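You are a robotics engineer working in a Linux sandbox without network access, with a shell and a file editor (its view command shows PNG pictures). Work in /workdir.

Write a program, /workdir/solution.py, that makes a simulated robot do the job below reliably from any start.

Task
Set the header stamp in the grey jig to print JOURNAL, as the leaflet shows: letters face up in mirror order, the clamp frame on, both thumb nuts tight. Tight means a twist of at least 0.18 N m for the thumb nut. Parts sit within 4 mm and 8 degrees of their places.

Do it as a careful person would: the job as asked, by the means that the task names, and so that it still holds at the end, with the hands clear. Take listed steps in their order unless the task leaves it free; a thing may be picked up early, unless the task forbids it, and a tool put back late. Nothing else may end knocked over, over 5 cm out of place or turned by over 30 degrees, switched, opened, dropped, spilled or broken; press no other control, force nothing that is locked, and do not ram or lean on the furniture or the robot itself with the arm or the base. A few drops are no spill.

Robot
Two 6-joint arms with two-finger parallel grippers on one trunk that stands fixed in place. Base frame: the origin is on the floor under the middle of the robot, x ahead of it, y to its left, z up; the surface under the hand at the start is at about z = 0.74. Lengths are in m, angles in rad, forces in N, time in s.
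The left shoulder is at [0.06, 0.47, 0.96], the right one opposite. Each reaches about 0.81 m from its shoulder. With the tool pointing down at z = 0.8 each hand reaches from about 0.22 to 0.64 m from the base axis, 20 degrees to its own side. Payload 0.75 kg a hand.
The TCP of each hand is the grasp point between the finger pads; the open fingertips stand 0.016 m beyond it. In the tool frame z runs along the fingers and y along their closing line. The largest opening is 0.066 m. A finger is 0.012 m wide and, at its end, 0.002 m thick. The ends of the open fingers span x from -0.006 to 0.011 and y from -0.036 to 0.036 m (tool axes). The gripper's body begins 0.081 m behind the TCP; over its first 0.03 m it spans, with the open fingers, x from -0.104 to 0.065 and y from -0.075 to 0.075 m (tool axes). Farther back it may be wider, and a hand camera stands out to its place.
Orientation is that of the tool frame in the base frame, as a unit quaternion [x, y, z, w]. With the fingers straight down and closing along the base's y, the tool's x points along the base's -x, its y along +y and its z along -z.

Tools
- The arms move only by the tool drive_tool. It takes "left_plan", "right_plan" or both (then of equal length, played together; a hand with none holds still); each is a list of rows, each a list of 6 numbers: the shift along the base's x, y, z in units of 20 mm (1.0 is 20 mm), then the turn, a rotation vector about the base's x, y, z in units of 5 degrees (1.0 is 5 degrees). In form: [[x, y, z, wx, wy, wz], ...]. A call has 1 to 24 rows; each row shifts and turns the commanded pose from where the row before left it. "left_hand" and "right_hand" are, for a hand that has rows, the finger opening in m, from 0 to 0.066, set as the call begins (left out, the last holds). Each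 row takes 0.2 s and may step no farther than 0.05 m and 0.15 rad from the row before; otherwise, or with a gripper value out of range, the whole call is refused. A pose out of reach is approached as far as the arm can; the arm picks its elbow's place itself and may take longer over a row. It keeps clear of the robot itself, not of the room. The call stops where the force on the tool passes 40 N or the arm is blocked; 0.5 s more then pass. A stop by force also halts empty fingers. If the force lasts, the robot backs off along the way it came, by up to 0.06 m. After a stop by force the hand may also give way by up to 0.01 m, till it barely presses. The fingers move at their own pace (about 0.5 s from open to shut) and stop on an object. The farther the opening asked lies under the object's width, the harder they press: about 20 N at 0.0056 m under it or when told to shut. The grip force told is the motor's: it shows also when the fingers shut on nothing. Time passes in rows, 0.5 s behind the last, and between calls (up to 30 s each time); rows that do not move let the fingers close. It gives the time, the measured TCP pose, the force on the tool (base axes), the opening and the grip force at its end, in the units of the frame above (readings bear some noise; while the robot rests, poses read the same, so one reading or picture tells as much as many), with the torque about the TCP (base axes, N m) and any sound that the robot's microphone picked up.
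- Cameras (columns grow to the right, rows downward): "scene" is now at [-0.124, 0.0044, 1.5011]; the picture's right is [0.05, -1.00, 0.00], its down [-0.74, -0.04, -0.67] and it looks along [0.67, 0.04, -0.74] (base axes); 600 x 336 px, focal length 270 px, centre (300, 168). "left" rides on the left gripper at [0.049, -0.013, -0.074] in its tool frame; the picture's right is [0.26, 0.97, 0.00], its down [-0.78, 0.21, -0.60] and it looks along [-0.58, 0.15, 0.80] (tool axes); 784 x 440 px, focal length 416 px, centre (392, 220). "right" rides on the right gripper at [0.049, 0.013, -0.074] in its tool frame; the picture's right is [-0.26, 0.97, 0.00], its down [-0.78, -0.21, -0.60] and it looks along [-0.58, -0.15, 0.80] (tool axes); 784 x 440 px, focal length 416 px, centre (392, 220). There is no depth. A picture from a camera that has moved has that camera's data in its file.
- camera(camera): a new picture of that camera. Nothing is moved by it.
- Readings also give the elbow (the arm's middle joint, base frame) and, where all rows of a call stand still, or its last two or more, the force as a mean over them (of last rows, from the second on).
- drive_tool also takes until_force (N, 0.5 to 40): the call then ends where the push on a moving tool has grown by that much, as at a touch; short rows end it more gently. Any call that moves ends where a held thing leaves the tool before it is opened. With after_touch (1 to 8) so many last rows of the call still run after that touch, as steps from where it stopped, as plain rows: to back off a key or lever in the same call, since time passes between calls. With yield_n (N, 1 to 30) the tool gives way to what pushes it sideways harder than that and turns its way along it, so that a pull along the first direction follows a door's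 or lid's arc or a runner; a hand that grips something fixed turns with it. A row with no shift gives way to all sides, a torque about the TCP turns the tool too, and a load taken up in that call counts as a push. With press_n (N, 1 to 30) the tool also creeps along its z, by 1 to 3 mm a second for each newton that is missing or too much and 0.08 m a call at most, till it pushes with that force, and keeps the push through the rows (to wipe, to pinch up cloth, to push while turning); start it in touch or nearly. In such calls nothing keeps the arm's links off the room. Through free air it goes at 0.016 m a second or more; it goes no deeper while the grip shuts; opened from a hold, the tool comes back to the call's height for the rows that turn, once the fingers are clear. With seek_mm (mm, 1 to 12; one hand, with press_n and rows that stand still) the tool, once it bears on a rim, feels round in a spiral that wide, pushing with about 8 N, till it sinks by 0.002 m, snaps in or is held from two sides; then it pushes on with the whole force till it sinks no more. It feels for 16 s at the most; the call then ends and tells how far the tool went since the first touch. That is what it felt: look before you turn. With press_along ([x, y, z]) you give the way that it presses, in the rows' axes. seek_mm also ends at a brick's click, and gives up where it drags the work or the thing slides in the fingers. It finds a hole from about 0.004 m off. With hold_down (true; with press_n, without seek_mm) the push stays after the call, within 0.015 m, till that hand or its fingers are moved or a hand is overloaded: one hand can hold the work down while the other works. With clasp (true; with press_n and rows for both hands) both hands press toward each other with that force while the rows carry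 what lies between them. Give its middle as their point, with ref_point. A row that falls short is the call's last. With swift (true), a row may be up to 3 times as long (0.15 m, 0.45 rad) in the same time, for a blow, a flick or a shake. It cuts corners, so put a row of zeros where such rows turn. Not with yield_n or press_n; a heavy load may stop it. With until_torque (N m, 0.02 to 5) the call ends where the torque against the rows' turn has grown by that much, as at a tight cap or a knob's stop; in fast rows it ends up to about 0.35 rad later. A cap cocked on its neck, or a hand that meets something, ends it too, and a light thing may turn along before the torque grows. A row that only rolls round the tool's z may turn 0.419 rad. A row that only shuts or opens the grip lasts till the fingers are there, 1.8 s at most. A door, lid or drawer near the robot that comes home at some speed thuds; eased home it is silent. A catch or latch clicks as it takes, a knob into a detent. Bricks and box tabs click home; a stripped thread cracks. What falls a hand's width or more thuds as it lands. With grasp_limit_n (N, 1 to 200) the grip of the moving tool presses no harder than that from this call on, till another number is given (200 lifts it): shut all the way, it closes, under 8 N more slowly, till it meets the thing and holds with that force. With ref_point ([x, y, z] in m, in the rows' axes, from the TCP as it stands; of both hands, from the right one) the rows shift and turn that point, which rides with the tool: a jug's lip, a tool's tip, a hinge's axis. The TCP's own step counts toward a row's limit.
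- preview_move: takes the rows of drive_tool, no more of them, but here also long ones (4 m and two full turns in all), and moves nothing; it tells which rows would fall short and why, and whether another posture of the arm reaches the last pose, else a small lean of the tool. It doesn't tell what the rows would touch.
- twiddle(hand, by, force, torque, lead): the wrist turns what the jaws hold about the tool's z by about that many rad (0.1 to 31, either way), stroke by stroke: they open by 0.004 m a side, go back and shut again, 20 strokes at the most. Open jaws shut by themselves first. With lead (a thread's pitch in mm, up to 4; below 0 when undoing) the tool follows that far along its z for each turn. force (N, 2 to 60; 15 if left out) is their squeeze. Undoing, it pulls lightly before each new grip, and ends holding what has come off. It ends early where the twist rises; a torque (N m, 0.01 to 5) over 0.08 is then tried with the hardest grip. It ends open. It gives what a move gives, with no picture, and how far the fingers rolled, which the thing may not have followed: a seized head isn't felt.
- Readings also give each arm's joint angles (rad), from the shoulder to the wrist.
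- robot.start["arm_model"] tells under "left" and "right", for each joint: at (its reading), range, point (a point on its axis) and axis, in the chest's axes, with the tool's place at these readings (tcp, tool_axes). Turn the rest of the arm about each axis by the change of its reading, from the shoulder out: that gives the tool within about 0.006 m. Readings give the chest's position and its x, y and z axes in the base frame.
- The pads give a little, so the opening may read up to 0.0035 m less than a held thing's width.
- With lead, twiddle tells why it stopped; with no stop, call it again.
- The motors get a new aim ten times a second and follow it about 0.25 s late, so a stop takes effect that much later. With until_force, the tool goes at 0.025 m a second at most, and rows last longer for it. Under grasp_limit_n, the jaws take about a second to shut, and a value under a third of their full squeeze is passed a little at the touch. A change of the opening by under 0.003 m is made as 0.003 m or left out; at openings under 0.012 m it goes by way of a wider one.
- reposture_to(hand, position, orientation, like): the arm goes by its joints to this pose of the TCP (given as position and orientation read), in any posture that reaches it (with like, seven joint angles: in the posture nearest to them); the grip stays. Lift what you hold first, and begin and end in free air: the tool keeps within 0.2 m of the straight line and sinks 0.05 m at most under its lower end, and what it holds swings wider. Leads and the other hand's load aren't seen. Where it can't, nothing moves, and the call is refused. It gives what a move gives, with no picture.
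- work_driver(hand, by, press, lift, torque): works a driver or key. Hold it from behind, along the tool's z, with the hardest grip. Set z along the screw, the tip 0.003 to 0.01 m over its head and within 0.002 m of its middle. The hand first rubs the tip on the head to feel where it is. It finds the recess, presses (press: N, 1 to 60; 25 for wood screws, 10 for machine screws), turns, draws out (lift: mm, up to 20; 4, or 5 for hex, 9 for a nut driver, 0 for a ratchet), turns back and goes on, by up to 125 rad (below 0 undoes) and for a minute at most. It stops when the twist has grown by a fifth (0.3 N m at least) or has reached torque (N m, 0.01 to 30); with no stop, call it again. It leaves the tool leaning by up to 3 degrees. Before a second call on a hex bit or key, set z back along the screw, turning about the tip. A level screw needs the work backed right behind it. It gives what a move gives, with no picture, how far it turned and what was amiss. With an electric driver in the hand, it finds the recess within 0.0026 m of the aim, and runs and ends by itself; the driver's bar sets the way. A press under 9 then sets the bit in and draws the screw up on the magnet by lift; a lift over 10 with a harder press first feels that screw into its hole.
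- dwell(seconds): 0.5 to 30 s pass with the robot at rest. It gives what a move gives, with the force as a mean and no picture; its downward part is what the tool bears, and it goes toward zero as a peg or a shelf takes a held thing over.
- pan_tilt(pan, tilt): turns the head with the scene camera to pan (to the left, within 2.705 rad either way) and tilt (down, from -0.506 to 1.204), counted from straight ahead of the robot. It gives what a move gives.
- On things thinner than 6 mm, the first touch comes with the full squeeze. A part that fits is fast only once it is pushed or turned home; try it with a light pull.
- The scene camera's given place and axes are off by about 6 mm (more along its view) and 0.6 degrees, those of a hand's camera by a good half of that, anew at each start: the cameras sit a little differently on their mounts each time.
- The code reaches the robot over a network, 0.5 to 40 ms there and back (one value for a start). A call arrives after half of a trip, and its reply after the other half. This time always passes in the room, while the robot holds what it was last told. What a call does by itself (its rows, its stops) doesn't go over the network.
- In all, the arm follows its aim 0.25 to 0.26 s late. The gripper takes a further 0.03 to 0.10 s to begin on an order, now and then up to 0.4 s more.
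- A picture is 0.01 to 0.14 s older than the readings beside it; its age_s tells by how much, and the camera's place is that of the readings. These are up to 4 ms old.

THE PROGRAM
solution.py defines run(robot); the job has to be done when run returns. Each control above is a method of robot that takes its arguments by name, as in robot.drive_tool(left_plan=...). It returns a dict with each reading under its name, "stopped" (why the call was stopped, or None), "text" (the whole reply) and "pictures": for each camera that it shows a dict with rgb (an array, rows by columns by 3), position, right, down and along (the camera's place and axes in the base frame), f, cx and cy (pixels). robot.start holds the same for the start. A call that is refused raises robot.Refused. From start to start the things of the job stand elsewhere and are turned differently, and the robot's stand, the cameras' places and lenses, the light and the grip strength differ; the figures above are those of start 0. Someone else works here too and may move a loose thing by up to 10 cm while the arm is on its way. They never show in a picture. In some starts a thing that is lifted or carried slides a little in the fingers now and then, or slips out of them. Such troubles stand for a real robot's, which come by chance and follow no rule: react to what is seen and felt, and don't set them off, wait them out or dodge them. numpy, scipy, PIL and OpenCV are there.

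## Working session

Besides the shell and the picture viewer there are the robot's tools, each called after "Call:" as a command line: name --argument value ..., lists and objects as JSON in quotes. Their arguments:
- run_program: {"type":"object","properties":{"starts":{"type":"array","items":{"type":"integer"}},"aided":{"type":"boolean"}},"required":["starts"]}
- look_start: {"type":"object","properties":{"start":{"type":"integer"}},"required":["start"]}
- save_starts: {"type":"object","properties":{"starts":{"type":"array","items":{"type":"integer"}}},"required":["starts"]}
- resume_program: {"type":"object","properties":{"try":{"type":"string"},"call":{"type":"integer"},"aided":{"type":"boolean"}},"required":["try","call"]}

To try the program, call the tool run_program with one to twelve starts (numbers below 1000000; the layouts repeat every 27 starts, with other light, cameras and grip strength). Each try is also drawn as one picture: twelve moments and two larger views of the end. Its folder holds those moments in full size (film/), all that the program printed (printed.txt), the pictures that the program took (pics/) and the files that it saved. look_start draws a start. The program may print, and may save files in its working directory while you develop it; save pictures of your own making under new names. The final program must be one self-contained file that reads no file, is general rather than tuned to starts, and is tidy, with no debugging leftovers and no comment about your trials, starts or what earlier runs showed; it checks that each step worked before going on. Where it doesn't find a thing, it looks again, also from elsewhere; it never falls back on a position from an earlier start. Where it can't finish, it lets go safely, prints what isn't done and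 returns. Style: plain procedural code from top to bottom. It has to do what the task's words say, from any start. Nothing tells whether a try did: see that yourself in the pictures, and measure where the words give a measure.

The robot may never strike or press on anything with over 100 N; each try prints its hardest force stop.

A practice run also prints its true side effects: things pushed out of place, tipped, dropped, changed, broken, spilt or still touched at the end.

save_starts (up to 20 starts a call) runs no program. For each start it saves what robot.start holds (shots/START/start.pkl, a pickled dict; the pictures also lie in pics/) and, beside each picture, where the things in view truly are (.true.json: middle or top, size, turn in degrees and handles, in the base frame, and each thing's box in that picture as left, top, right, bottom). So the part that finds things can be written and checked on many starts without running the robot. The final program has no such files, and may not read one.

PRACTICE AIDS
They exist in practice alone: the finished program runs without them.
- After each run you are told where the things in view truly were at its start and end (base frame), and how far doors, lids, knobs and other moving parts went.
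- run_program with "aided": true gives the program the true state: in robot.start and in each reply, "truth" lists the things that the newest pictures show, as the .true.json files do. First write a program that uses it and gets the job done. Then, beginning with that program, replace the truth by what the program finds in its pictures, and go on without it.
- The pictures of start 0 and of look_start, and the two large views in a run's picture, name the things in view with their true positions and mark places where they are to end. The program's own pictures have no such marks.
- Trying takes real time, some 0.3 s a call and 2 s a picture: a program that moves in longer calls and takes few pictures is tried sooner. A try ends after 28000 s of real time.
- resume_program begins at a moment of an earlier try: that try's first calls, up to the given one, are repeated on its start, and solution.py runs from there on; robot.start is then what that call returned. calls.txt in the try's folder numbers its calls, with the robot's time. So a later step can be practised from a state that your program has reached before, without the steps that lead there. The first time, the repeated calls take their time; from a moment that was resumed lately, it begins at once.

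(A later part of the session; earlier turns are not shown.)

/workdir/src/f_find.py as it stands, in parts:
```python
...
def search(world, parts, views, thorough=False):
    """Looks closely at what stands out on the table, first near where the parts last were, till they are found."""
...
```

```bash
cd /workdir && cat > dev/fstat.py <<'E'
import re,glob,sys
for f in sorted(glob.glob('runs/0[2-9]*/log.txt')):
    if int(f[5:8])<int(sys.argv[1]): continue
    out=[];on=False
    for l in open(f):
        if ' PART ' in l: on='frame' in l
        if not on: continue
        m=re.search(r'(sink|swing) .*in stamp (\S+) (\S+) (\S+) (\S+) (\S+)',l)
        if m and abs(float(m[2]))<10 and abs(float(m[3]))<10: out.append(f'{m[1][1]}({m[2]},{m[3]},{m[4]})')
        m=re.search(r'SEATED frame (\w+) .*in stamp (\S+) (\S+) (\S+) (\S+) (\S+)',l)
        if m and abs(float(m[2]))<10: out.append(f'[{m[1][0]} z{m[4]} r{m[5]}]')
        if 'grip ' in l and out and out[-1]!='|': out.append('|')
    print(f[5:-8],' '.join(out)[:420])
E
python3 dev/fstat.py 28
```

```text
028_start29 i(0.3,-0.7,49.9) i(-0.4,-1.1,44.8) i(0.0,-0.9,36.3) [T z37.1 r-0.6] i(1.0,-1.9,34.3) | i(2.0,-0.0,60.8) | i(0.7,-0.1,60.2) | i(4.4,0.1,59.6) | i(3.4,-1.1,58.5)
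029_start29 i(0.1,-1.2,50.9) i(-1.3,-1.6,43.5) i(0.5,-0.4,37.1) [T z36.9 r0.0] i(0.2,-0.6,37.1) | i(-1.2,-1.6,49.1) i(-1.2,-1.8,44.1) i(-0.7,-1.6,36.6) [T z37.0 r0.1] i(-1.7,-3.2,33.5) | i(-0.7,-2.1,49.6) i(-1.0,-2.5,43.1) i(0.4,-1.1,36.8) [T z36.9 r0.1]
030_start43 i(-0.1,-1.1,51.3) i(-0.1,-1.2,45.7) i(0.9,-0.6,38.6) [T z36.8 r-0.0]
030_start48 i(0.1,-0.8,51.4) i(-0.8,-1.1,46.2) i(0.2,-0.2,38.0) [T z37.8 r0.1]
031_start57 i(0.3,-1.1,50.1) i(0.3,-0.9,46.5) i(0.4,-1.0,42.8) w(2.0,-1.3,42.7) w(1.7,-1.6,42.0) | i(-0.1,-0.5,50.3) i(-0.1,-0.5,46.0) i(-0.2,-0.5,38.1) [T z38.6 r-0.4]
031_start61 i(0.9,-0.3,49.8) i(-0.4,0.6,44.1) i(0.4,0.2,36.6) [T z37.7 r0.1]
032_start59 i(1.1,-3.0,57.6) | i(1.4,-3.2,57.5) | i(-1.2,-0.9,50.2) i(-1.0,-1.0,45.5) i(0.2,-0.9,37.4) [T z37.4 r-0.5]
032_start64 i(1.3,-2.6,56.7) | i(1.0,-0.6,55.5) | i(-0.6,0.5,50.2) i(-0.3,0.3,45.7) i(0.0,0.3,36.6) [T z36.2 r0.6]
032_start66 i(0.7,-1.1,49.6) i(0.1,-1.5,44.7) i(-0.3,-1.2,36.4) [T z36.1 r-0.2]
033_start58 i(-0.6,-0.2,50.2) i(-0.9,0.1,46.1) i(0.3,-0.6,42.2) w(0.9,-0.9,41.9) w(1.1,-1.0,42.1) | i(1.8,-2.5,57.5) | i(-0.5,-0.5,51.0) i(-0.8,-0.2,47.1) i(-1.4,0.2,37.5) [T z37.4 r-0.3]
033_start62 i(-1.2,0.2,49.6) i(-1.0,-0.1,45.7) i(-0.5,-0.6,38.3) [T z36.8 r0.2]
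033_start65 i(0.4,-0.7,51.0) i(0.2,-0.5,45.6) i(0.5,-1.0,38.0) [T z37.4 r-0.2]
033_start67 i(1.8,-1.9,57.2) | i(1.6,-2.7,57.3) | i(1.5,-5.1,60.1) | i(-1.5,1.4,48.0) i(-1.0,0.8,43.8) i(0.8,-0.9,38.4) [T z37.9 r-0.2]
033_start72 i(0.3,-1.6,49.3) i(0.7,-1.1,46.6) i(0.6,-0.9,37.7) [T z36.8 r0.1]
033_start73 i(0.3,-0.7,49.6) i(-1.0,1.1,43.1) i(-0.3,0.3,36.6) [T z35.9 r0.3]
034_start73 
035_start10 
035_start14 
035_start18 
035_start22 
035_start3 
035_start7 
036_start100 i(1.7,-2.5,58.7) | i(-0.3,-0.6,51.1) i(-0.5,-0.8,48.0) i(0.5,-1.4,41.7) w(0.8,-1.8,39.1) [T z38.1 r-0.4]
036_start104 i(-0.8,-0.7,48.4) i(-0.4,-0.2,44.8) i(-0.1,0.2,36.8) [T z37.2 r-0.7]
036_start105 i(-0.2,0.0,51.6) i(-0.9,-0.1,46.3) i(0.1,0.2,38.3) [F z40.2 r1.3] [F z40.4 r1.7] i(-0.2,-0.2,38.5) | i(-0.4,-0.8,49.8) i(0.1,-0.8,46.4) i(0.1,-0.5,36.7) [T z36.9 r0.0]
036_start106 i(-0.3,-0.8,49.8) i(-0.9,-0.9,45.9) i(-0.6,-1.2,37.4) [T z35.9 r0.3]
036_start107 i(-1.0,-1.0,49.7) i(-0.5,-1.0,45.1) i(-0.4,-0.4,37.3) [T z36.8 r-0.3]
036_start81 i(-0.5,-1.2,49.5) i(-1.0,-1.4,44.7) i(0.6,-0.4,37.6) [T z37.0 r-0.1]
036_start83 i(0.4,0.2,51.9) i(0.4,0.2,46.9) i(1.2,1.0,42.9) w(1.5,1.5,42.5) w(1.6,1.8,42.4) | i(0.4,0.4,53.3) i(-0.2,-0.2,47.3) i(0.6,0.8,39.6) [T z39.5 r0.8]
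036_start87 i(-0.2,0.1,49.3) i(-0.5,0.5,46.5) i(-0.3,0.0,36.3) [T z35.8 r0.5]
036_start96 i(0.1,0.2,49.8) i(0.2,-0.0,45.9) i(0.5,-0.1,38.1) [T z37.6 r-0.1]
036_start98 i(-0.7,-1.1,49.5) i(-0.9,-0.8,44.7) i(0.1,-0.2,38.1) [T z37.1 r-0.1]
037_start109 i(0.4,-1.1,49.6) i(0.6,-1.2,45.3) i(1.2,-0.2,38.9) [T z37.3 r0.1]
037_start110 
037_start113 i(0.5,-0.6,50.6) i(0.7,-0.2,47.0) i(-0.1,-0.1,36.3) [T z37.6 r-0.5]
037_start114 i(-0.3,-0.6,51.7) i(-0.5,-0.4,47.7) i(-0.3,-1.0,39.1) [T z37.7 r-0.2]
037_start117 i(-0.1,-0.3,52.0) i(-1.1,-2.0,44.7) i(-0.7,-1.5,36.5) [T z35.6 r-0.4]
037_start120 i(-1.0,-0.1,48.6) i(-1.0,-0.4,44.2) i(0.5,0.0,37.4) [T z38.1 r0.3]
037_start122 i(0.4,-0.5,51.5) i(-0.1,-0.1,46.8) i(0.2,-0.1,38.3) [T z38.3 r-0.1]
037_start124 i(-0.4,-1.1,50.2) i(-0.4,-1.3,45.0) i(0.3,-0.7,37.9) [T z37.3 r0.2]
037_start127 i(-0.4,-1.5,50.2) i(-0.7,-1.0,46.2) i(0.1,-1.8,43.5) w(1.0,-2.4,43.2) w(1.8,-2.6,42.0) | i(0.8,-0.5,51.8) i(0.9,-0.1,48.0) i(0.9,-0.3,41.0) [T z40.0 r-1.0]
037_start128 i(-0.6,0.6,47.9) i(-0.1,-0.4,46.4) i(0.6,-0.8,42.4) w(1.2,-0.9,42.3) w(1.5,-1.1,41.9) | i(-0.9,0.4,47.3) i(0.8,-0.7,47.0) i(1.4,-1.0,42.5) w(1.5,-1.1,42.3) w(1.5,-1.3,41.9) | i(0.1,-2.5,56.5) | i(1.7,-3.3,56.1) | i(0.2,-3.6,56.5) | i(0.5,0.2,50.8) i(1.1,-0.2,46.4) i(1.1,-0.7,43.1) w(1.2,-0.9,42.9) w(1.2,-1.5,42.3) | i(-0.4,-0.6,51.5) i(-0.4,-0.3,46.2) i(-0.2,-0.5,37.6) [T z37.8 r-0.2]
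037_start129 i(0.8,-0.8,50.0) i(0.6,-0.9,45.0) i(0.4,-0.5,37.5) [T z36.9 r0.3]
037_start130 i(1.0,-0.5,50.3) i(1.1,-0.4,46.8) i(1.4,0.4,38.7) [T z36.8 r0.1]
```

```bash
cd /workdir && ls && wc -l src/*.py && cat build.py
```

```text
build.py
dev
pics
runs
shots
solution.py
src
src_015
src_016
src_021
src_024
src_025
src_028
src_029
src_033
src_035
src_036
start0
v
   60 src/a_geom.py
   97 src/b_kin.py
  132 src/b_shapes.py
  227 src/c_vision.py
  221 src/d_arms.py
  213 src/e_plan.py
  463 src/f_find.py
  375 src/g_job.py
 1788 total
import sys,glob,base64,re
s=''.join(open(f).read() for f in sorted(glob.glob('src/*.py')))
a=sys.argv[1:]
if a:
    s+=open('dev/hooks.py').read()
    if len(a)>1:
        s+=f"\nSTATE={base64.b64encode(open(a[1],'rb').read())!r}\nCALL={re.findall(r'[0-9]+',a[1])[-1]}\n"+open(a[2]).read()
compile(s,'solution.py','exec');open('solution.py','w').write(s);print(len(s.split('\n')),'lines')
```

```bash
cd /workdir && cat src/g_job.py
```

```text
# ---------------------------------------------------------------- the job

RESTING = np.diag(np.r_[2, 2, 1.5, 0.015, 0.015, 0.05] ** 2)
PATIENCE = 2600  # s
TIGHT, WRIST_FRICTION, STROKE, NUT_GAP = 0.18, 0.04, 2.85, 38.0
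IN_HAND = np.diag(np.r_[2, 0.6, 2, 0.03, 0.1, 0.03] ** 2)
LONG_IN_HAND = np.diag(np.r_[2, 0.4, 1.5, 0.003, 0.05, 0.003] ** 2)
FRAME_AIMS = [(0, -0.8, 0), (0, -0.8, 0), (-1, -0.8, 0), (1, -0.8, 0), (0, -1.8, 0), (0, 0.5, 0)]


def lose(part):
    part.last, part.pose, part.done = part.pose if part.pose is not None else part.last, None, False


def mistrust(world, part, place):
    """Gives up a part's pose. What seemed to be a fallen part there has to show more clearly to be believed again."""
    if part.fallen:
        world.mirages.append(carry(place, part.shape.points).mean(0))
    lose(part)


def pick(world, part):
    """Looks at a part from above its grip, takes it and checks the hold. Gives the arm that holds it, or None."""
    for _ in range(3):
        plan, before = plan_pick(world, part), part.pose
        if not np.isfinite(plan.cost):
            return mistrust(world, part, before)
        arm, tool = plan.arm, part.pose @ inv(plan.grip)
        make_way(world, arm)
        travel(world, arm, moved(tool, max(40, CLEAR - 6 - lowest(arm, tool)) * tool[:3, 2] / tool[2, 2]), WIDE)
        view = look(world, arm)
        if not refind(world, view, part, RESTING * (5 if part.fallen else 1)):
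            lose(part)
        notice(world, view, part.fallen)
        if part.pose is None:
            return mistrust(world, part, before)
        if seated(world, part) or part.unread and not part.fallen:
            return None
        if part.shape is NUT:
            part.pose = part.pose @ pose(R=turn(Z, -yaw_of(inv(before) @ part.pose)))
        change = between(before, part.pose)
        if norm(change[:3]) + 60 * norm(change[3:]) < 9:
            break
    else:
        return None
    if not line_up(world, arm, plan.grip, moved(part.pose, 4 * Z), 1.4, gap=plan.width + OPENING):
        return None
    sink(world, arm, plan.grip, part.pose)
    set_fingers(world, arm, 0)
    if abs(arm.gap - plan.width + 1.5) > 3.5:
        set_fingers(world, arm, plan.width + OPENING)
        return mistrust(world, part, part.pose) if part.fallen else None
    grip = inv(tool_of(arm)) @ part.pose
    off_middle = carry(grip @ inv(plan.grip), PAD * Z)[1]
    arm.load, arm.grip, arm.width = part, moved(grip, -off_middle * Y), plan.width
    lose(part)
    return arm


def squared(grip):
    """A box's pose in the fingers with its sides flat on the pads."""
    axis = grip[:3, np.abs(grip[1, :3]).argmax()]
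    return moved(pose(PAD * Z), np.r_[0, 0, 0, np.cross(axis, Y) * np.sign(axis[1])]) @ pose(-PAD * Z) @ grip


def measure_grip(world, arm, view):
    """Measures how the part sits in the fingers, also where it has slid. False where the view doesn't show it there.

    The frame's long edges fit wherever it has slid along them, so its place is always searched for."""
    tool, shape, long = tool_of(arm), arm.load.shape, arm.load.shape is FRAME
    guess, axes, pads = tool @ (squared(arm.grip) if long else arm.grip), np.kron(np.eye(2), tool[:3, :3]), tool @ pose(PAD * Z)
    doubt = axes @ (LONG_IN_HAND if long else IN_HAND) @ axes.T
    fit = fit_edges(view, shape, guess, guess, doubt)
    if long or fit.score < 0.58:
        tilts = (-4, 0, 4) if long else (-30, -15, 0, 15, 30) if shape is NUT else (0,)
        starts = [pads @ pose((x, 0, z), turn(Y, tilt)) @ inv(pads) @ guess for x in SLIDES for z in (-3, 0, 3) for tilt in tilts]
        starts.append(match_colours(view, shape, guess, 4 * doubt, (), None))
        slid = max((fit_edges(view, shape, T, guess, 4 * doubt) for T in starts), key=lambda fit: fit.score)
        fit = slid if slid.score > max(0.55, fit.score + (0.02 if long else 0.06)) else fit
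    if fit.count < 30 or fit.score < 0.45:
        return False
    arm.grip = inv(tool) @ fit.pose
    return True


def in_pocket(world, part):
    if part.pose is None or part.fallen:
        return False
    x, y, z = (inv(world.stamp.pose) @ part.pose)[:3, 3]
    return abs(x) < 2.5 and abs(y) < POCKET_END and abs(z - FLOOR) < 3 and lean_of(part.pose) < 6


def letter_place(world, letter, packed=False):
    """A letter's y in the pocket: against its neighbour as that stands, or with the whole row packed to the right end."""
    k = WORD.index(letter)
    end = -POCKET_END + sum(WIDTH[other] for other in WORD[:k])
    if k and not packed and world.parts[WORD[k - 1]].pose is not None:
        end = max(end, (inv(world.stamp.pose) @ world.parts[WORD[k - 1]].pose)[1, 3] + WIDTH[WORD[k - 1]] / 2)
    return end + WIDTH[letter] / 2


def goal_of(world, part):
    if part.name in WORD:
        return world.stamp.pose @ pose((0, letter_place(world, part.name), FLOOR))
    if part.shape is FRAME:
        return world.stamp.pose @ pose(RIM * Z)
    return world.stamp.pose @ pose((0, part.side * STUD_Y, THREAD_TOP))


def insert_letter(world, arm, goal):
    """Lowers the held letter into the pocket beside its neighbour, and pushes the row together with it."""
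    letter = arm.load.name
    aside = min(3.5, (POCKET_END - letter_place(world, letter) - WIDTH[letter] / 2) / 2 + 0.3)
    if not (line_up(world, arm, arm.grip, goal @ pose((0, max(aside, 3), 37)), 1.6)
            and line_up(world, arm, arm.grip, goal @ pose((0, aside, 11)), 0.9)
            and work_down(world, arm, goal @ pose((0, aside, -0.5)), 3.5)):
        return False
    if letter != WORD[-1]:
        tool, along = goal @ pose((0, aside, -0.5)) @ inv(arm.grip), world.stamp.pose[:2, 1]
        before = (inv(world.stamp.pose) @ tool_of(arm) @ arm.grip)[1, 3]
        push = min(12, before - letter_place(world, letter, True) + 3)
        swing(world, arm, tool, [(*(-share * push * along), 0) for share in (0.35, 0.7, 1)])
        after = (inv(world.stamp.pose) @ tool_of(arm) @ arm.grip)[1, 3]
        swing(world, arm, tool, [(*((after - before) * along), 0)])
    return True


def insert_frame(world, arm, goal):
    """Lowers the frame over the letters and works it down the studs. It isn't wiggled on top of the letters: they would tip."""
    entry = moved(goal, next(world.frame_aims))
    if not line_up(world, arm, arm.grip, moved(entry, 29 * Z), 0.8, 70) or sink(world, arm, arm.grip, moved(entry, 12 * Z)) > 5.5:
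        return False
    arm.load.waits = True
    return work_down(world, arm, moved(goal, 8 * Z), 4) and work_down(world, arm, moved(goal, -2 * Z), 5.3)


def start_nut(world, arm, goal):
    """Lowers the nut onto its stud. One that the stud may have caught counts as on: lifted, it would take the stamp along.

    Pressed on the stud's tip, the nut drifts outward. It mustn't slide off, or the stud would jam beside a finger."""
    if not line_up(world, arm, arm.grip, moved(goal, 9 * Z), 0.7):
        return False
    on = work_down(world, arm, moved(goal, -Z), 3.5, ((2.5, -3 * outward(arm, goal[:3, 3])), (2, -Z)))
    miss = between(goal, tool_of(arm) @ arm.grip)
    return on or holding(arm) and miss[2] < 4.3 and norm(miss[:2]) < 2.3


def put_down(world, arm, spot):
    line_up(world, arm, arm.grip, moved(spot, 5 * Z), 3)
    return sink(world, arm, arm.grip, moved(spot, -2.5 * Z)) < 8


def way_in(part, final):
    """The height from which a part is looked at before it is lowered, and what lowers it."""
    if not final:
        return 25, put_down
    return (55, insert_letter) if part.name in WORD else (45, insert_frame) if part.shape is FRAME else (26, start_nut)


def place(world, arm):
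    """Takes the held part to its goal, or else to a free spot or back where it was, and lets go there.

    The frame may slide far along the fingers. It goes back whenever it isn't seen in its place there.
    Another part that isn't seen there after a miss is put down, to be taken anew."""
    part, long, seen, missed = arm.load, arm.load.shape is FRAME, True, False
    if long:
        travel(world, arm, aloft(arm, tool_of(arm)))
        seen = holding(arm) and measure_grip(world, arm, look(world, arm))
    for attempt in range(7 if holding(arm) else 0):
        part.goal = goal_of(world, part)
        plan = plan_place(world, arm, attempt < 5 and (seen or not missed))
        if not np.isfinite(plan.cost) or long and not seen:
            plan = Bag(final=False, place=part.last)
        height, put = way_in(part, plan.final)
        hover = moved(plan.place, height * Z) @ inv(arm.grip)
        travel(world, arm, hover)
        if not holding(arm):
            break
        before, stamp = arm.grip, world.stamp.pose
        seen = measure_grip(world, arm, look(world, arm))
        change = between(before, arm.grip)
        if attempt < 6 and (norm(change[:3]) + 40 * norm(change[3:]) > 6 or not seen and (plan.final if long or missed else attempt < 1)):
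            continue
        if put(world, arm, world.stamp.pose @ inv(stamp) @ plan.place) or attempt == 6:
            part.pose, arm.load = tool_of(arm) @ arm.grip, None
            set_fingers(world, arm, arm.width + OPENING)
            travel(world, arm, hover)
            set_fingers(world, arm, WIDE)
            view = look(world, arm)
            if part.fallen or not refind(world, view, part, RESTING):
                lose(part)
                notice(world, view)
            elif plan.final and part.name in WORD[1:]:
                refind(world, view, world.parts[WORD[WORD.index(part.name) - 1]], RESTING)
            return
        missed = True
        if not holding(arm):
            break
    part.last, arm.load = tool_of(arm), None
    travel(world, arm, aloft(arm, tool_of(arm)), WIDE)


def seated(world, part):
    miss = between(goal_of(world, part), part.pose)
    if part.shape is NUT:
        return norm(miss[:2]) < 5 and -10 < miss[2] < 3 and lean_of(part.pose) < 8
    if part.shape is FRAME:
        return norm(miss[:2]) < 3 and -5 < miss[2] < 2.2 and lean_of(part.pose) < 2.5
    slack = (inv(world.stamp.pose) @ part.pose)[1, 3] - letter_place(world, part.name, True)
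    most = 2 if part.name == WORD[-2] and not in_pocket(world, world.parts[WORD[-1]]) else 6
    return in_pocket(world, part) and -2.5 < slack < most and lean_of(part.pose) < 4 and abs(miss[5]) < 0.1 and not part.waits


def find(world, part):
    if part.shape is FRAME:
        return any(find_fallen_frame(world) or find_frame(world) for _ in range(2))
    return any(search(world, [part], views, thorough) for views, thorough in ((12, False), (12, True), (30, True)))


def row_stands(world):
    """Looks the row over. A letter that no view shows standing in the pocket is to be set anew, with all after it."""
    doubted, middle = [world.parts[letter] for letter in WORD], carry(world.stamp.pose, 60 * Z)
    for yaw in (0, 50, 100):
        view = look_at(world, nearer_arm(world, middle), middle, 170, yaw) if doubted else None
        if view is not None:
            doubted = [part for part in doubted if not (refind(world, view, part, RESTING) and in_pocket(world, part))]
    for part in doubted:
        lose(part)
        for letter in WORD[WORD.index(part.name):]:
            world.parts[letter].done = False
    return not doubted


def bring_nearer(world, part):
    """Moves a part toward its seat. A letter needs room beside it, so the next one comes out first if it's already in."""
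    if part.name in WORD[:-1] and not part.fallen:
        later = world.parts[WORD[WORD.index(part.name) + 1]]
        if in_pocket(world, later):
            part, later.waits, later.done = later, True, False
    part.goal, part.tries = goal_of(world, part), part.tries + 1
    arm = pick(world, part)
    if arm is not None:
        place(world, arm)


def grip_nut(world, arm, pads, wrist):
    """Lets go of a nut on its stud, rolls the wrist to an angle, and grips the nut anew. pads: where the pads are to be."""
    if holding(arm):
        set_fingers(world, arm, NUT_GAP)
    follow(world, arm, lift_path(arm, max(2, pads[2, 3] + PAD + 14 - tool_of(arm)[2, 3])))
    if abs(wrist - arm.q[5]) > 0.1:
        roll(world, arm, wrist - arm.q[5])
    q = read_joints(arm, pads @ pose(-PAD * Z))
    goal = true_tool(arm, np.r_[q[:5], wrist]) @ pose(PAD * Z)
    line_up(world, arm, pose(PAD * Z), goal, 1.1, gap=NUT_GAP)
    miss = between(goal, tool_of(arm) @ pose(PAD * Z))
    if norm(miss[:2]) > 3 or abs(miss[2]) > 3.5:
        return False
    set_fingers(world, arm, 0)
    return holding(arm)


def twist_on(world, arm, pads):
    """Twists a nut on in small steps from a fresh grip, as far as the fingers hold. Gives the greatest twist felt."""
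    twists = [WRIST_FRICTION]
    if grip_nut(world, arm, pads, arm.q[5] if arm.q[5] < STROKE - 0.4 else -STROKE):
        while len(twists) < 6 and roll(world, arm, 0.065) and holding(arm):
            twists.append(arm.twist)
    return max(twists) - WRIST_FRICTION


def run_down(world, arm, pads):
    """Turns a nut down its stud, stroke by stroke, till it also resists a fresh grip. Gives the twist felt there.

    Where mere friction has ended a stroke, the next ones end only at a higher torque."""
    misses, limit = 0, 0.08
    for _ in range(16):
        misses = 0 if grip_nut(world, arm, pads, -STROKE) else misses + 1
        if misses == 3:
            break
        if not misses and not roll(world, arm, 2 * STROKE, until_torque=limit):
            twist, limit = twist_on(world, arm, pads), min(limit + 0.025, 0.13)
            if twist > 0.7 * TIGHT:
                return twist
    return 0.0


def twist_tight(world, arm, pads):
    """Runs a nut down and twists it on from several grips. Gives the twist that two of them have reached."""
    peaks = [0.0, run_down(world, arm, pads)]
    while max(peaks) and len(peaks) < (6 if sorted(peaks)[-2] >= TIGHT else 11):
        peaks.append(twist_on(world, arm, pads))
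    return sorted(peaks)[-2]


def tighten(world, nut):
    """Runs a nut down its stud, stroke by stroke, and twists it tight."""
    middle, nut.tries = carry(world.stamp.pose, (0, nut.side * STUD_Y, FRAME_TOP + 11)), nut.tries + 2
    arm = nearer_arm(world, middle)
    leans = np.arange(0, 14, 0.5)
    choices = np.array([pose(middle, turn(np.cross(outward(arm, middle), Z), lean) @ DOWN) for lean in leans])
    pads = choices[(strain(arm, choices @ pose(-PAD * Z)) + (leans / 5) ** 2).argmin()]
    hover = moved(pads @ pose(-PAD * Z), 30 * Z)
    make_way(world, arm)
    travel(world, arm, true_tool(arm, np.r_[read_joints(arm, hover)[:5], np.clip(arm.q[5], -2, 2)]), WIDE)
    arm.width = NUT_WIDTH
    set_fingers(world, arm, NUT_GAP)
    twist = twist_tight(world, arm, pads)
    if holding(arm):
        set_fingers(world, arm, NUT_GAP)
    travel(world, arm, moved(tool_of(arm), 30 * Z))
    set_fingers(world, arm, WIDE)
    nut.pose, nut.fallen = pose(middle - 11 * Z), False
    if not refind(world, look(world, arm), nut, RESTING + np.diag(np.r_[0, 0, 4, 0, 0, 0])):
        lose(nut)
        return False
    return twist >= TIGHT and nut.pose[2, 3] < TABLE + FRAME_TOP + 2.5


def new_world(robot):
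    world = Bag(robot=robot, parts=new_parts(), rests=[], mirages=[], bare=np.zeros(GROUND.shape[:2], bool),
                yaws=cycle((20, 60, -20, 90, 40)), frame_aims=cycle(FRAME_AIMS))
    world.arms = [Bag(name=name, shoulder=np.array([60, 470 * side, 960.0]), errors=np.zeros(15), load=None)
                  for name, side in SHOULDER_SIDE.items()]
    take_readings(world, robot.start)
    for arm in world.arms:
        reset_aim(arm)
        arm.mount = inv(tool_of(arm)) @ camera_pose(robot.start["pictures"][arm.name])
    world.parts["first nut"].side, world.parts["second nut"].side = SIDES
    return world


def assemble(world):
    """Fits the parts in their order, from wherever they lie or come to lie: the letters, the frame, and each nut.

    The frame only goes on a row that was just seen to stand; off its seat on the stamp, it goes to the table first."""
    while world.time < PATIENCE and all(part.tries < 14 for part in world.parts.values()):
        part = next((part for part in world.parts.values() if not part.done), None)
        if part is None or part.pose is None and not find(world, part):
            return
        if part.unread and not part.fallen:
            read_label(world, part)
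            part.unread = False
        part.waits = part.shape is FRAME and part.pose[2, 3] > TABLE + 25
        if seated(world, part):
            part.done = part.shape is not NUT or tighten(world, part)
        elif part.shape is not FRAME or part.waits or row_stands(world):
            bring_nearer(world, part)


def stand_clear(world):
    for arm in world.arms:
        if arm.load is not None:
            travel(world, arm, moved(arm.load.last, 25 * Z) @ inv(arm.grip))
            put_down(world, arm, arm.load.last)
            arm.load = None
        if arm.gap < NUT_GAP:
            set_fingers(world, arm, arm.gap + OPENING)
        park(world, arm)


def run(robot):
    world = new_world(robot)
    try:
        if any(find_stamp(world) for _ in range(2)):
            find_frame(world)
            search(world, [part for part in world.parts.values() if part.shape is not FRAME], 9)
            assemble(world)
    except robot.Refused as refusal:
        print("The robot refused a move:", refusal)
    stand_clear(world)
    left = [part.name for part in world.parts.values() if not part.done]
    print("Not done: " + ", ".join(left) if left else "JOURNAL is set, the frame is on and both nuts are tight.")
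```

```bash
cd /workdir && cat src/a_geom.py src/b_kin.py src/b_shapes.py
```

```text
from itertools import cycle
from types import SimpleNamespace as Bag

import cv2
import numpy as np
from scipy.spatial import cKDTree
from scipy.spatial.transform import Rotation

TABLE = 740.0
X, Y, Z = np.eye(3)


# ---------------------------------------------------------------- poses (4 x 4, in mm)

def pose(p=(0, 0, 0), R=None):
    T = np.eye(4)
    T[:3, 3] = p
    if R is not None:
        T[:3, :3] = R
    return T


def turn(axis, degrees):
    return Rotation.from_rotvec(np.radians(degrees) * np.asarray(axis, float)).as_matrix()


def inv(T):
    return pose(-T[:3, :3].T @ T[:3, 3], T[:3, :3].T)


def carry(T, points):
    return np.asarray(points, float) @ T[:3, :3].T + T[:3, 3]


def moved(T, step):
    """T shifted by step[:3] and turned about its own origin by step[3:], both in outer axes."""
    step = np.r_[step, np.zeros(6 - len(step))]
    return pose(T[:3, 3] + step[:3], Rotation.from_rotvec(step[3:]).as_matrix() @ T[:3, :3])


def between(A, B):
    """The step that takes pose A to pose B."""
    return np.r_[B[:3, 3] - A[:3, 3], Rotation.from_matrix(B[:3, :3] @ A[:3, :3].T).as_rotvec()]


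def norm(v):
    return np.linalg.norm(v, axis=-1)


def yaw_of(T):
    return np.degrees(np.arctan2(T[1, 0] - T[0, 1], T[0, 0] + T[1, 1]))


def lean_of(T):
    return np.degrees(np.arccos(np.clip(T[2, 2], -1, 1)))


def spread(shift, lean, yaw=None):
    """Covariance of a pose step from its deviations in mm and degrees."""
    return np.diag(np.r_[np.ones(3) * shift, np.radians([lean, lean, lean if yaw is None else yaw])] ** 2)


# ---------------------------------------------------------------- the arm's geometry

SHOULDER_SIDE = {"left": 1, "right": -1}
UPPER_ARM, FOREARM, HAND = np.array([60.0, 0, 300]), 300.0, 199.7
BENT = np.arctan2(UPPER_ARM[0], UPPER_ARM[2])


def about(axis, angle):
    c, s = np.cos(angle), np.sin(angle)
    return np.array([[c, 0, s], [0, 1, 0], [-s, 0, c]] if axis == "y" else [[c, -s, 0], [s, c, 0], [0, 0, 1]])


def links(shoulder, q):
    """The tool's pose, and a point on each joint's axis and that axis."""
    waist = about("z", q[0])
    fore = waist @ about("y", q[1] + q[2])
    rolled = fore @ about("z", q[3])
    hand = rolled @ about("y", q[4])
    elbow = shoulder + waist @ about("y", q[1]) @ UPPER_ARM
    wrist = elbow + FOREARM * fore[:, 2]
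    tool = pose(wrist + HAND * hand[:, 2], hand @ about("z", q[5]))
    return (tool, np.array([shoulder, shoulder, elbow, wrist, wrist, wrist]),
            np.array([Z, waist[:, 1], waist[:, 1], fore[:, 2], rolled[:, 1], hand[:, 2]]))


def forward(shoulder, q):
    return links(shoulder, q)[0]


def joints(shoulder, T):
    """The joint angles for one or many tool poses, elbow up; the arm is nearly stretched where a pose is too far."""
    w = T[..., :3, 3] - HAND * T[..., :3, 2] - shoulder
    upper = norm(UPPER_ARM)
    elbow = np.arccos(np.clip((norm(w) ** 2 - upper ** 2 - FOREARM ** 2) / (2 * upper * FOREARM), -1, 0.985))
    pitch = np.arctan2(norm(w[..., :2]), w[..., 2]) - np.arctan2(FOREARM * np.sin(elbow), upper + FOREARM * np.cos(elbow))
    waist = np.arctan2(w[..., 1], w[..., 0])
    (cw, cf), (sw, sf) = np.cos([waist, pitch + elbow]), np.sin([waist, pitch + elbow])
    fore = np.moveaxis(np.array([[cw * cf, sw * cf, -sf], [-sw, cw, 0 * cw], [cw * sf, sw * sf, cf]]), (0, 1), (-2, -1))
    M = fore @ T[..., :3, :3]
    return np.stack([waist, pitch - BENT, elbow + BENT, np.arctan2(M[..., 1, 2], M[..., 0, 2]),
                     np.arccos(np.clip(M[..., 2, 2], -1, 1)), np.arctan2(M[..., 2, 1], -M[..., 2, 0])], -1)


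# ---------------------------------------------------------------- where the hands truly are
# An arm's errors: six joint offsets, the shift of its base, and the step of its camera, in the camera's axes.

ERROR_DOUBT = np.r_[0.02, 0.008, 0.008, 0.045, 0.045, 0.045, 6, 4, 3, 2.5, 2.5, 5, 0.005, 0.005, 0.005]
STAMP_DOUBT = np.r_[25, 25, 0.1]


def true_tool(arm, q):
    return forward(arm.shoulder + arm.errors[6:9], q + arm.errors[:6])


def read_joints(arm, T):
    """The joint readings at which the tool truly stands at pose T."""
    return joints(arm.shoulder + arm.errors[6:9], T) - arm.errors[:6]


def true_camera(arm, q):
    return true_tool(arm, q) @ arm.mount @ moved(np.eye(4), arm.errors[9:])


def stamp_steps(world, arm, q):
    """How each unknown moves the stamp's pose against the pose at which this arm's camera sees it."""
    _, points, axes = links(arm.shoulder + arm.errors[6:9], q + arm.errors[:6])
    camera, middle = true_camera(arm, q), world.stamp.pose[:3, 3]
    lens, eye = camera[:3, :3].T, camera[:3, 3]
    steps, first = np.zeros((33, 6)), 0 if arm.name == "left" else 15
    steps[first:first + 15] = -np.block([[np.cross(axes, middle - points), axes], [np.eye(3), 0 * lens],
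                                         [lens, 0 * lens], [np.cross(lens, middle - eye), lens]])
    steps[30:] = np.eye(6)[[0, 1, 5]]
    return steps.T


def calibrate(world):
    """Fits both arms' errors and the stamp's place to all sightings of the stamp."""
    prior = np.diag(np.r_[ERROR_DOUBT, ERROR_DOUBT, STAMP_DOUBT] ** -2.0)
    left, right = world.arms
    for _ in range(5):
        values = np.r_[left.errors, right.errors, between(world.stamp.first, world.stamp.pose)[[0, 1, 5]]]
        known, pull = prior.copy(), -prior @ values
        for sight in world.sights:
            J = stamp_steps(world, sight.arm, sight.q)
            miss = between(world.stamp.pose, true_camera(sight.arm, sight.q) @ sight.pose)
            weight = sight.known / (1 + sight.misfit / 20)
            known += J.T @ weight @ J
            pull += J.T @ weight @ miss
        world.doubt = np.linalg.inv(known)
        step = world.doubt @ pull
        left.errors, right.errors = left.errors + step[:15], right.errors + step[15:30]
        world.stamp.pose = moved(world.stamp.pose, [step[30], step[31], 0, 0, 0, step[32]])
        for sight in world.sights:
            miss = between(world.stamp.pose, true_camera(sight.arm, sight.q) @ sight.pose)
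            sight.misfit = miss @ sight.known @ miss


# ---------------------------------------------------------------- the parts' shapes (origin: middle of the underside)

INK = 5
WOOD, RED = (195, 150, 100), (175, 42, 42)
BRASS, GREY = ((165, 125, 40), (115, 70, 18)), ((75, 80, 90), (55, 58, 62))
WALNUT, STEEL = ((105, 72, 58), (70, 45, 32)), ((185, 185, 190), (165, 165, 168))
BLACK, BEECH = ((52, 55, 63), (38, 39, 42)), ((170, 135, 95), (125, 95, 62))
WHITE, SHADE = ((205, 200, 195), (170, 160, 150)), ((45, 25, 12), (45, 25, 12))
SIDES = (-1, 1)
FLOOR, RIM, POCKET_END, STUD_Y, STUD_TOP, FRAME_TOP = 30.0, 38.0, 56.9, 92.1, 58.0, 46.0
THREAD_TOP, NUT_WIDTH = 52.0, 25.5
WORD = "JOURNAL"
WIDTH = {"J": 12.0, "O": 17.9, "U": 16.4, "R": 15.9, "N": 16.8, "A": 17.5, "L": 13.8}
ROUND = np.c_[np.cos(np.arange(20) * np.pi / 10), np.sin(np.arange(20) * np.pi / 10)]
GLYPHS = {  # anticlockwise outlines, clockwise holes; x is the letter's up
    "J": [[(7.9, 0), (7.9, 4.4), (-3.6, 4.4), (-5.3, 4), (-6.7, 2.8), (-7.6, 0.6), (-7.9, -1.5), (-7.8, -3.6), (-5.5, -4.3),
           (-5.5, -2), (-5.1, -0.7), (-3.9, 0)]],
    "O": [ROUND * (8.05, 7.55), ROUND * (4.8, -4.4)],
    "U": [[(8, 6.8), (-2, 6.8), (-4.3, 6.3), (-6.3, 4.9), (-7.6, 2.7), (-8.1, 0), (-7.6, -2.7), (-6.3, -4.9), (-4.3, -6.3),
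           (-2, -6.8), (8, -6.8), (8, -3.5), (-2.2, -3.5), (-3.7, -2.9), (-4.6, -1.5), (-4.85, 0), (-4.6, 1.5), (-3.7, 2.9),
           (-2.2, 3.5), (8, 3.5)]],
    "R": [[(8, -6.55), (8, -2), (7.7, 0), (6.7, 1.8), (5, 2.9), (3, 3.2), (1.1, 2.8), (-0.7, 1.5), (-8, 6.55), (-8, 2.75),
           (-3, -0.6), (-1.7, -2.3), (-1.7, -2.95), (-8, -2.95), (-8, -6.55)],
          [(4.9, -2.95), (1.6, -2.95), (2.1, -0.5), (3.4, -0.1), (4.6, -1.1)]],
    "N": [[(8, 7), (-8, 7), (-8, 4.35), (2.1, -3.9), (-8, -3.9), (-8, -7), (8, -7), (8, -4.35), (-2.1, 3.9), (8, 3.9)]],
    "A": [[(8, 1), (-8, 7.3), (-8, 4.15), (-3.7, 2.45), (-3.7, -2.45), (-8, -4.15), (-8, -7.3), (8, -1)],
          [(2.5, 0), (-0.5, -1.15), (-0.5, 1.15)]],
    "L": [[(8, -5.55), (8, -1.9), (-4.9, -1.9), (-4.9, 5.5), (-8, 5.5), (-8, -5.55)]],
}


def box(x, y, z, paint):
    ends = np.array([x if np.ndim(x) else (-x, x), y if np.ndim(y) else (-y, y), z], float)
    return ends.min(1), ends.max(1), 0, paint


def post(y, radius, z, paint):
    return np.array([-radius, y - radius, z[0]], float), np.array([radius, y + radius, z[1]], float), radius, paint


def line(a, b, n):
    a, b = np.array(a, float), np.array(b, float)
    return a + (np.arange(n) + 0.5)[:, None] / n * (b - a), np.tile((b - a) / norm(b - a), (n, 1))


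def rect(x, y, z, nx, ny):
    return [line((-x, s * y, z), (x, s * y, z), nx) for s in SIDES] + [line((s * x, -y, z), (s * x, y, z), ny) for s in SIDES]


def uprights(x, y, z, n):
    return [line((a * x, b * y, z[0]), (a * x, b * y, z[1]), n) for a in SIDES for b in SIDES]


def ring(y, radius, z, n):
    a = np.arange(n) * 2 * np.pi / n
    return np.c_[radius * np.cos(a), y + radius * np.sin(a), z + 0 * a], np.c_[-np.sin(a), np.cos(a), 0 * a]


def assembled(solids, edges, prints=()):
    """An edge is its points and tangents, and maybe the one side from which it shows."""
    return Bag(solids=solids, prints=prints, points=np.vstack([e[0] for e in edges]), tangents=np.vstack([e[1] for e in edges]),
               facing=np.vstack([e[2] if len(e) > 2 else 0 * e[1] for e in edges]))


def grown(shape):
    """A shape's solids with a margin round them."""
    return Bag(solids=[(low - 3, high + 3, radius and radius + 3, paint) for low, high, radius, paint in shape.solids], prints=())


def inked(outlines):
    ink = np.zeros((20 * INK, 20 * INK), np.uint8)
    cv2.fillPoly(ink, [np.round(16 * INK * (np.array(o) + 10)).astype(np.int32) for o in outlines], 1, shift=4)
    return ink


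def stamp_shape():
    solids = [box(31.55, 115.6, (0, 18), GREY), box(22.3, 106.3, (18, FLOOR), WALNUT), box(12, 138, (0, 3.6), GREY)]
    edges = (rect(19.5, 61.9, RIM, 16, 40) + rect(19.5, 61.9, FLOOR, 12, 30) + uprights(19.5, 61.9, (FLOOR, RIM), 3)
             + rect(14.45, POCKET_END, FLOOR, 12, 30) + rect(14.45, POCKET_END, 36.55, 8, 20) + rect(15.6, 58.05, RIM, 8, 20)
             + rect(31.55, 115.6, 18, 14, 40) + rect(12, 138, 3.6, 7, 0))
    for s in SIDES:
        for x, y, top in ((14.45, POCKET_END, 36.55), (15.6, 58.05, RIM)):
            solids += [box((s * x, s * 19.5), 61.9, (FLOOR, top), BRASS), box(19.5, (s * y, s * 61.9), (FLOOR, top), BRASS)]
        solids += [post(s * STUD_Y, 11, (FLOOR, RIM), BRASS), post(s * STUD_Y, 3, (RIM, STUD_TOP - 1), STEEL),
                   post(s * 128.4, 4.5, (3.6, 6.5), STEEL)]
        edges += [ring(s * STUD_Y, 11, RIM, 28), ring(s * STUD_Y, 11, FLOOR, 28), ring(s * STUD_Y, 2, STUD_TOP, 10),
                  ring(s * 128.4, 4.5, 6.5, 12)] + [line((a * 12, s * 117, 3.6), (a * 12, s * 137, 3.6), 6) for a in SIDES]
    return assembled(solids, edges)


def frame_shape():
    solids, edges = [], uprights(19.9, 106, (0.2, 7.7), 3)
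    for z in (0.2, 7.7):
        edges += rect(19.9, 106, z, 20, 50) + rect(10.95, 57.85, z, 12, 30)
    for s in SIDES:
        solids += [box((s * 10.95, s * 19.9), 106, (0.2, 7.7), BLACK), box(19.9, (s * 57.85, s * 106), (0.2, 7.7), BLACK)]
        edges += [ring(s * STUD_Y, 3.7, 7.7, 24)] + [line((a * 11.5, s * 57.85, 7.7), (a * 19.5, s * 57.85, 7.7), 6) for a in SIDES]
    return assembled(solids, edges)


def letter_shape(letter, glyph=True):
    half = WIDTH[letter] / 2
    solids = [box(14, half, (0, 7.5), BEECH), box(10, half, (7.5, 30.5), BEECH), box(9.75, half - 0.2, (30.5, 31), WHITE)]
    edges = (rect(14, half, 0, 10, 6) + rect(14, half, 7.5, 0, 6) + uprights(14, half, (0, 7.5), 3)
             + uprights(9.95, half, (7.5, 30.5), 8) + rect(9.75, half - 0.2, 31, 12, 10)
             + [line((a * 10, b * half, 7.5), (a * 14, b * half, 7.5), 2) for a in SIDES for b in SIDES])
    if not glyph:
        return assembled(solids + [box(7, half - 2.5, (31, 33), (RED, RED))], edges + rect(10, half, 7.5, 0, 4))
    for outline in map(np.array, GLYPHS[letter]):
        for a, b in zip(outline, np.roll(outline, -1, 0)):
            for z, side in ((31, 1), (33, -1)):
                points, tangents = line((*a, z), (*b, z), max(1, int(norm(b - a) / 1.3)))
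                edges.append((points, tangents, side * np.cross(tangents, Z)))
    ink = inked(GLYPHS[letter])
    return assembled(solids, edges, [(33, ink, RED), (32, ink, (110, 25, 25))])


def nut_shape():
    return assembled([post(0, 12.7, (4, 13), BRASS), post(0, 7.6, (0, 4), BRASS)],
                     [ring(0, 12.7, 13, 72), ring(0, 12.7, 4, 48), ring(0, 3.2, 13, 36), ring(0, 7.6, 0, 48), ring(0, 3.2, 0, 24)],
                     [(z, inked([3.2 * ROUND]), SHADE[0]) for z in (-0.05, 13.05)])


STAMP, FRAME, NUT = stamp_shape(), frame_shape(), nut_shape()
LETTERS = {letter: letter_shape(letter) for letter in WORD}
BLANKS = {letter: letter_shape(letter, False) for letter in WORD}
FINGER_PARTS = [np.array([[x, y, z] for x, y, z in ((5, 0, 16.5), (-5, 0, 16.5), (5, 2, 16.5), (-5, 2, 16.5), (21, 0, -45),
                                                    (-18, 0, -45), (21, 21, -45), (-18, 21, -45))], float),
                np.array([[x, y, z] for y in (0, 26) for x, z in ((20, -43), (25.5, -48), (28, -55), (27, -62), (-10, -62),
                                                                   (-10, -45))], float)]
```

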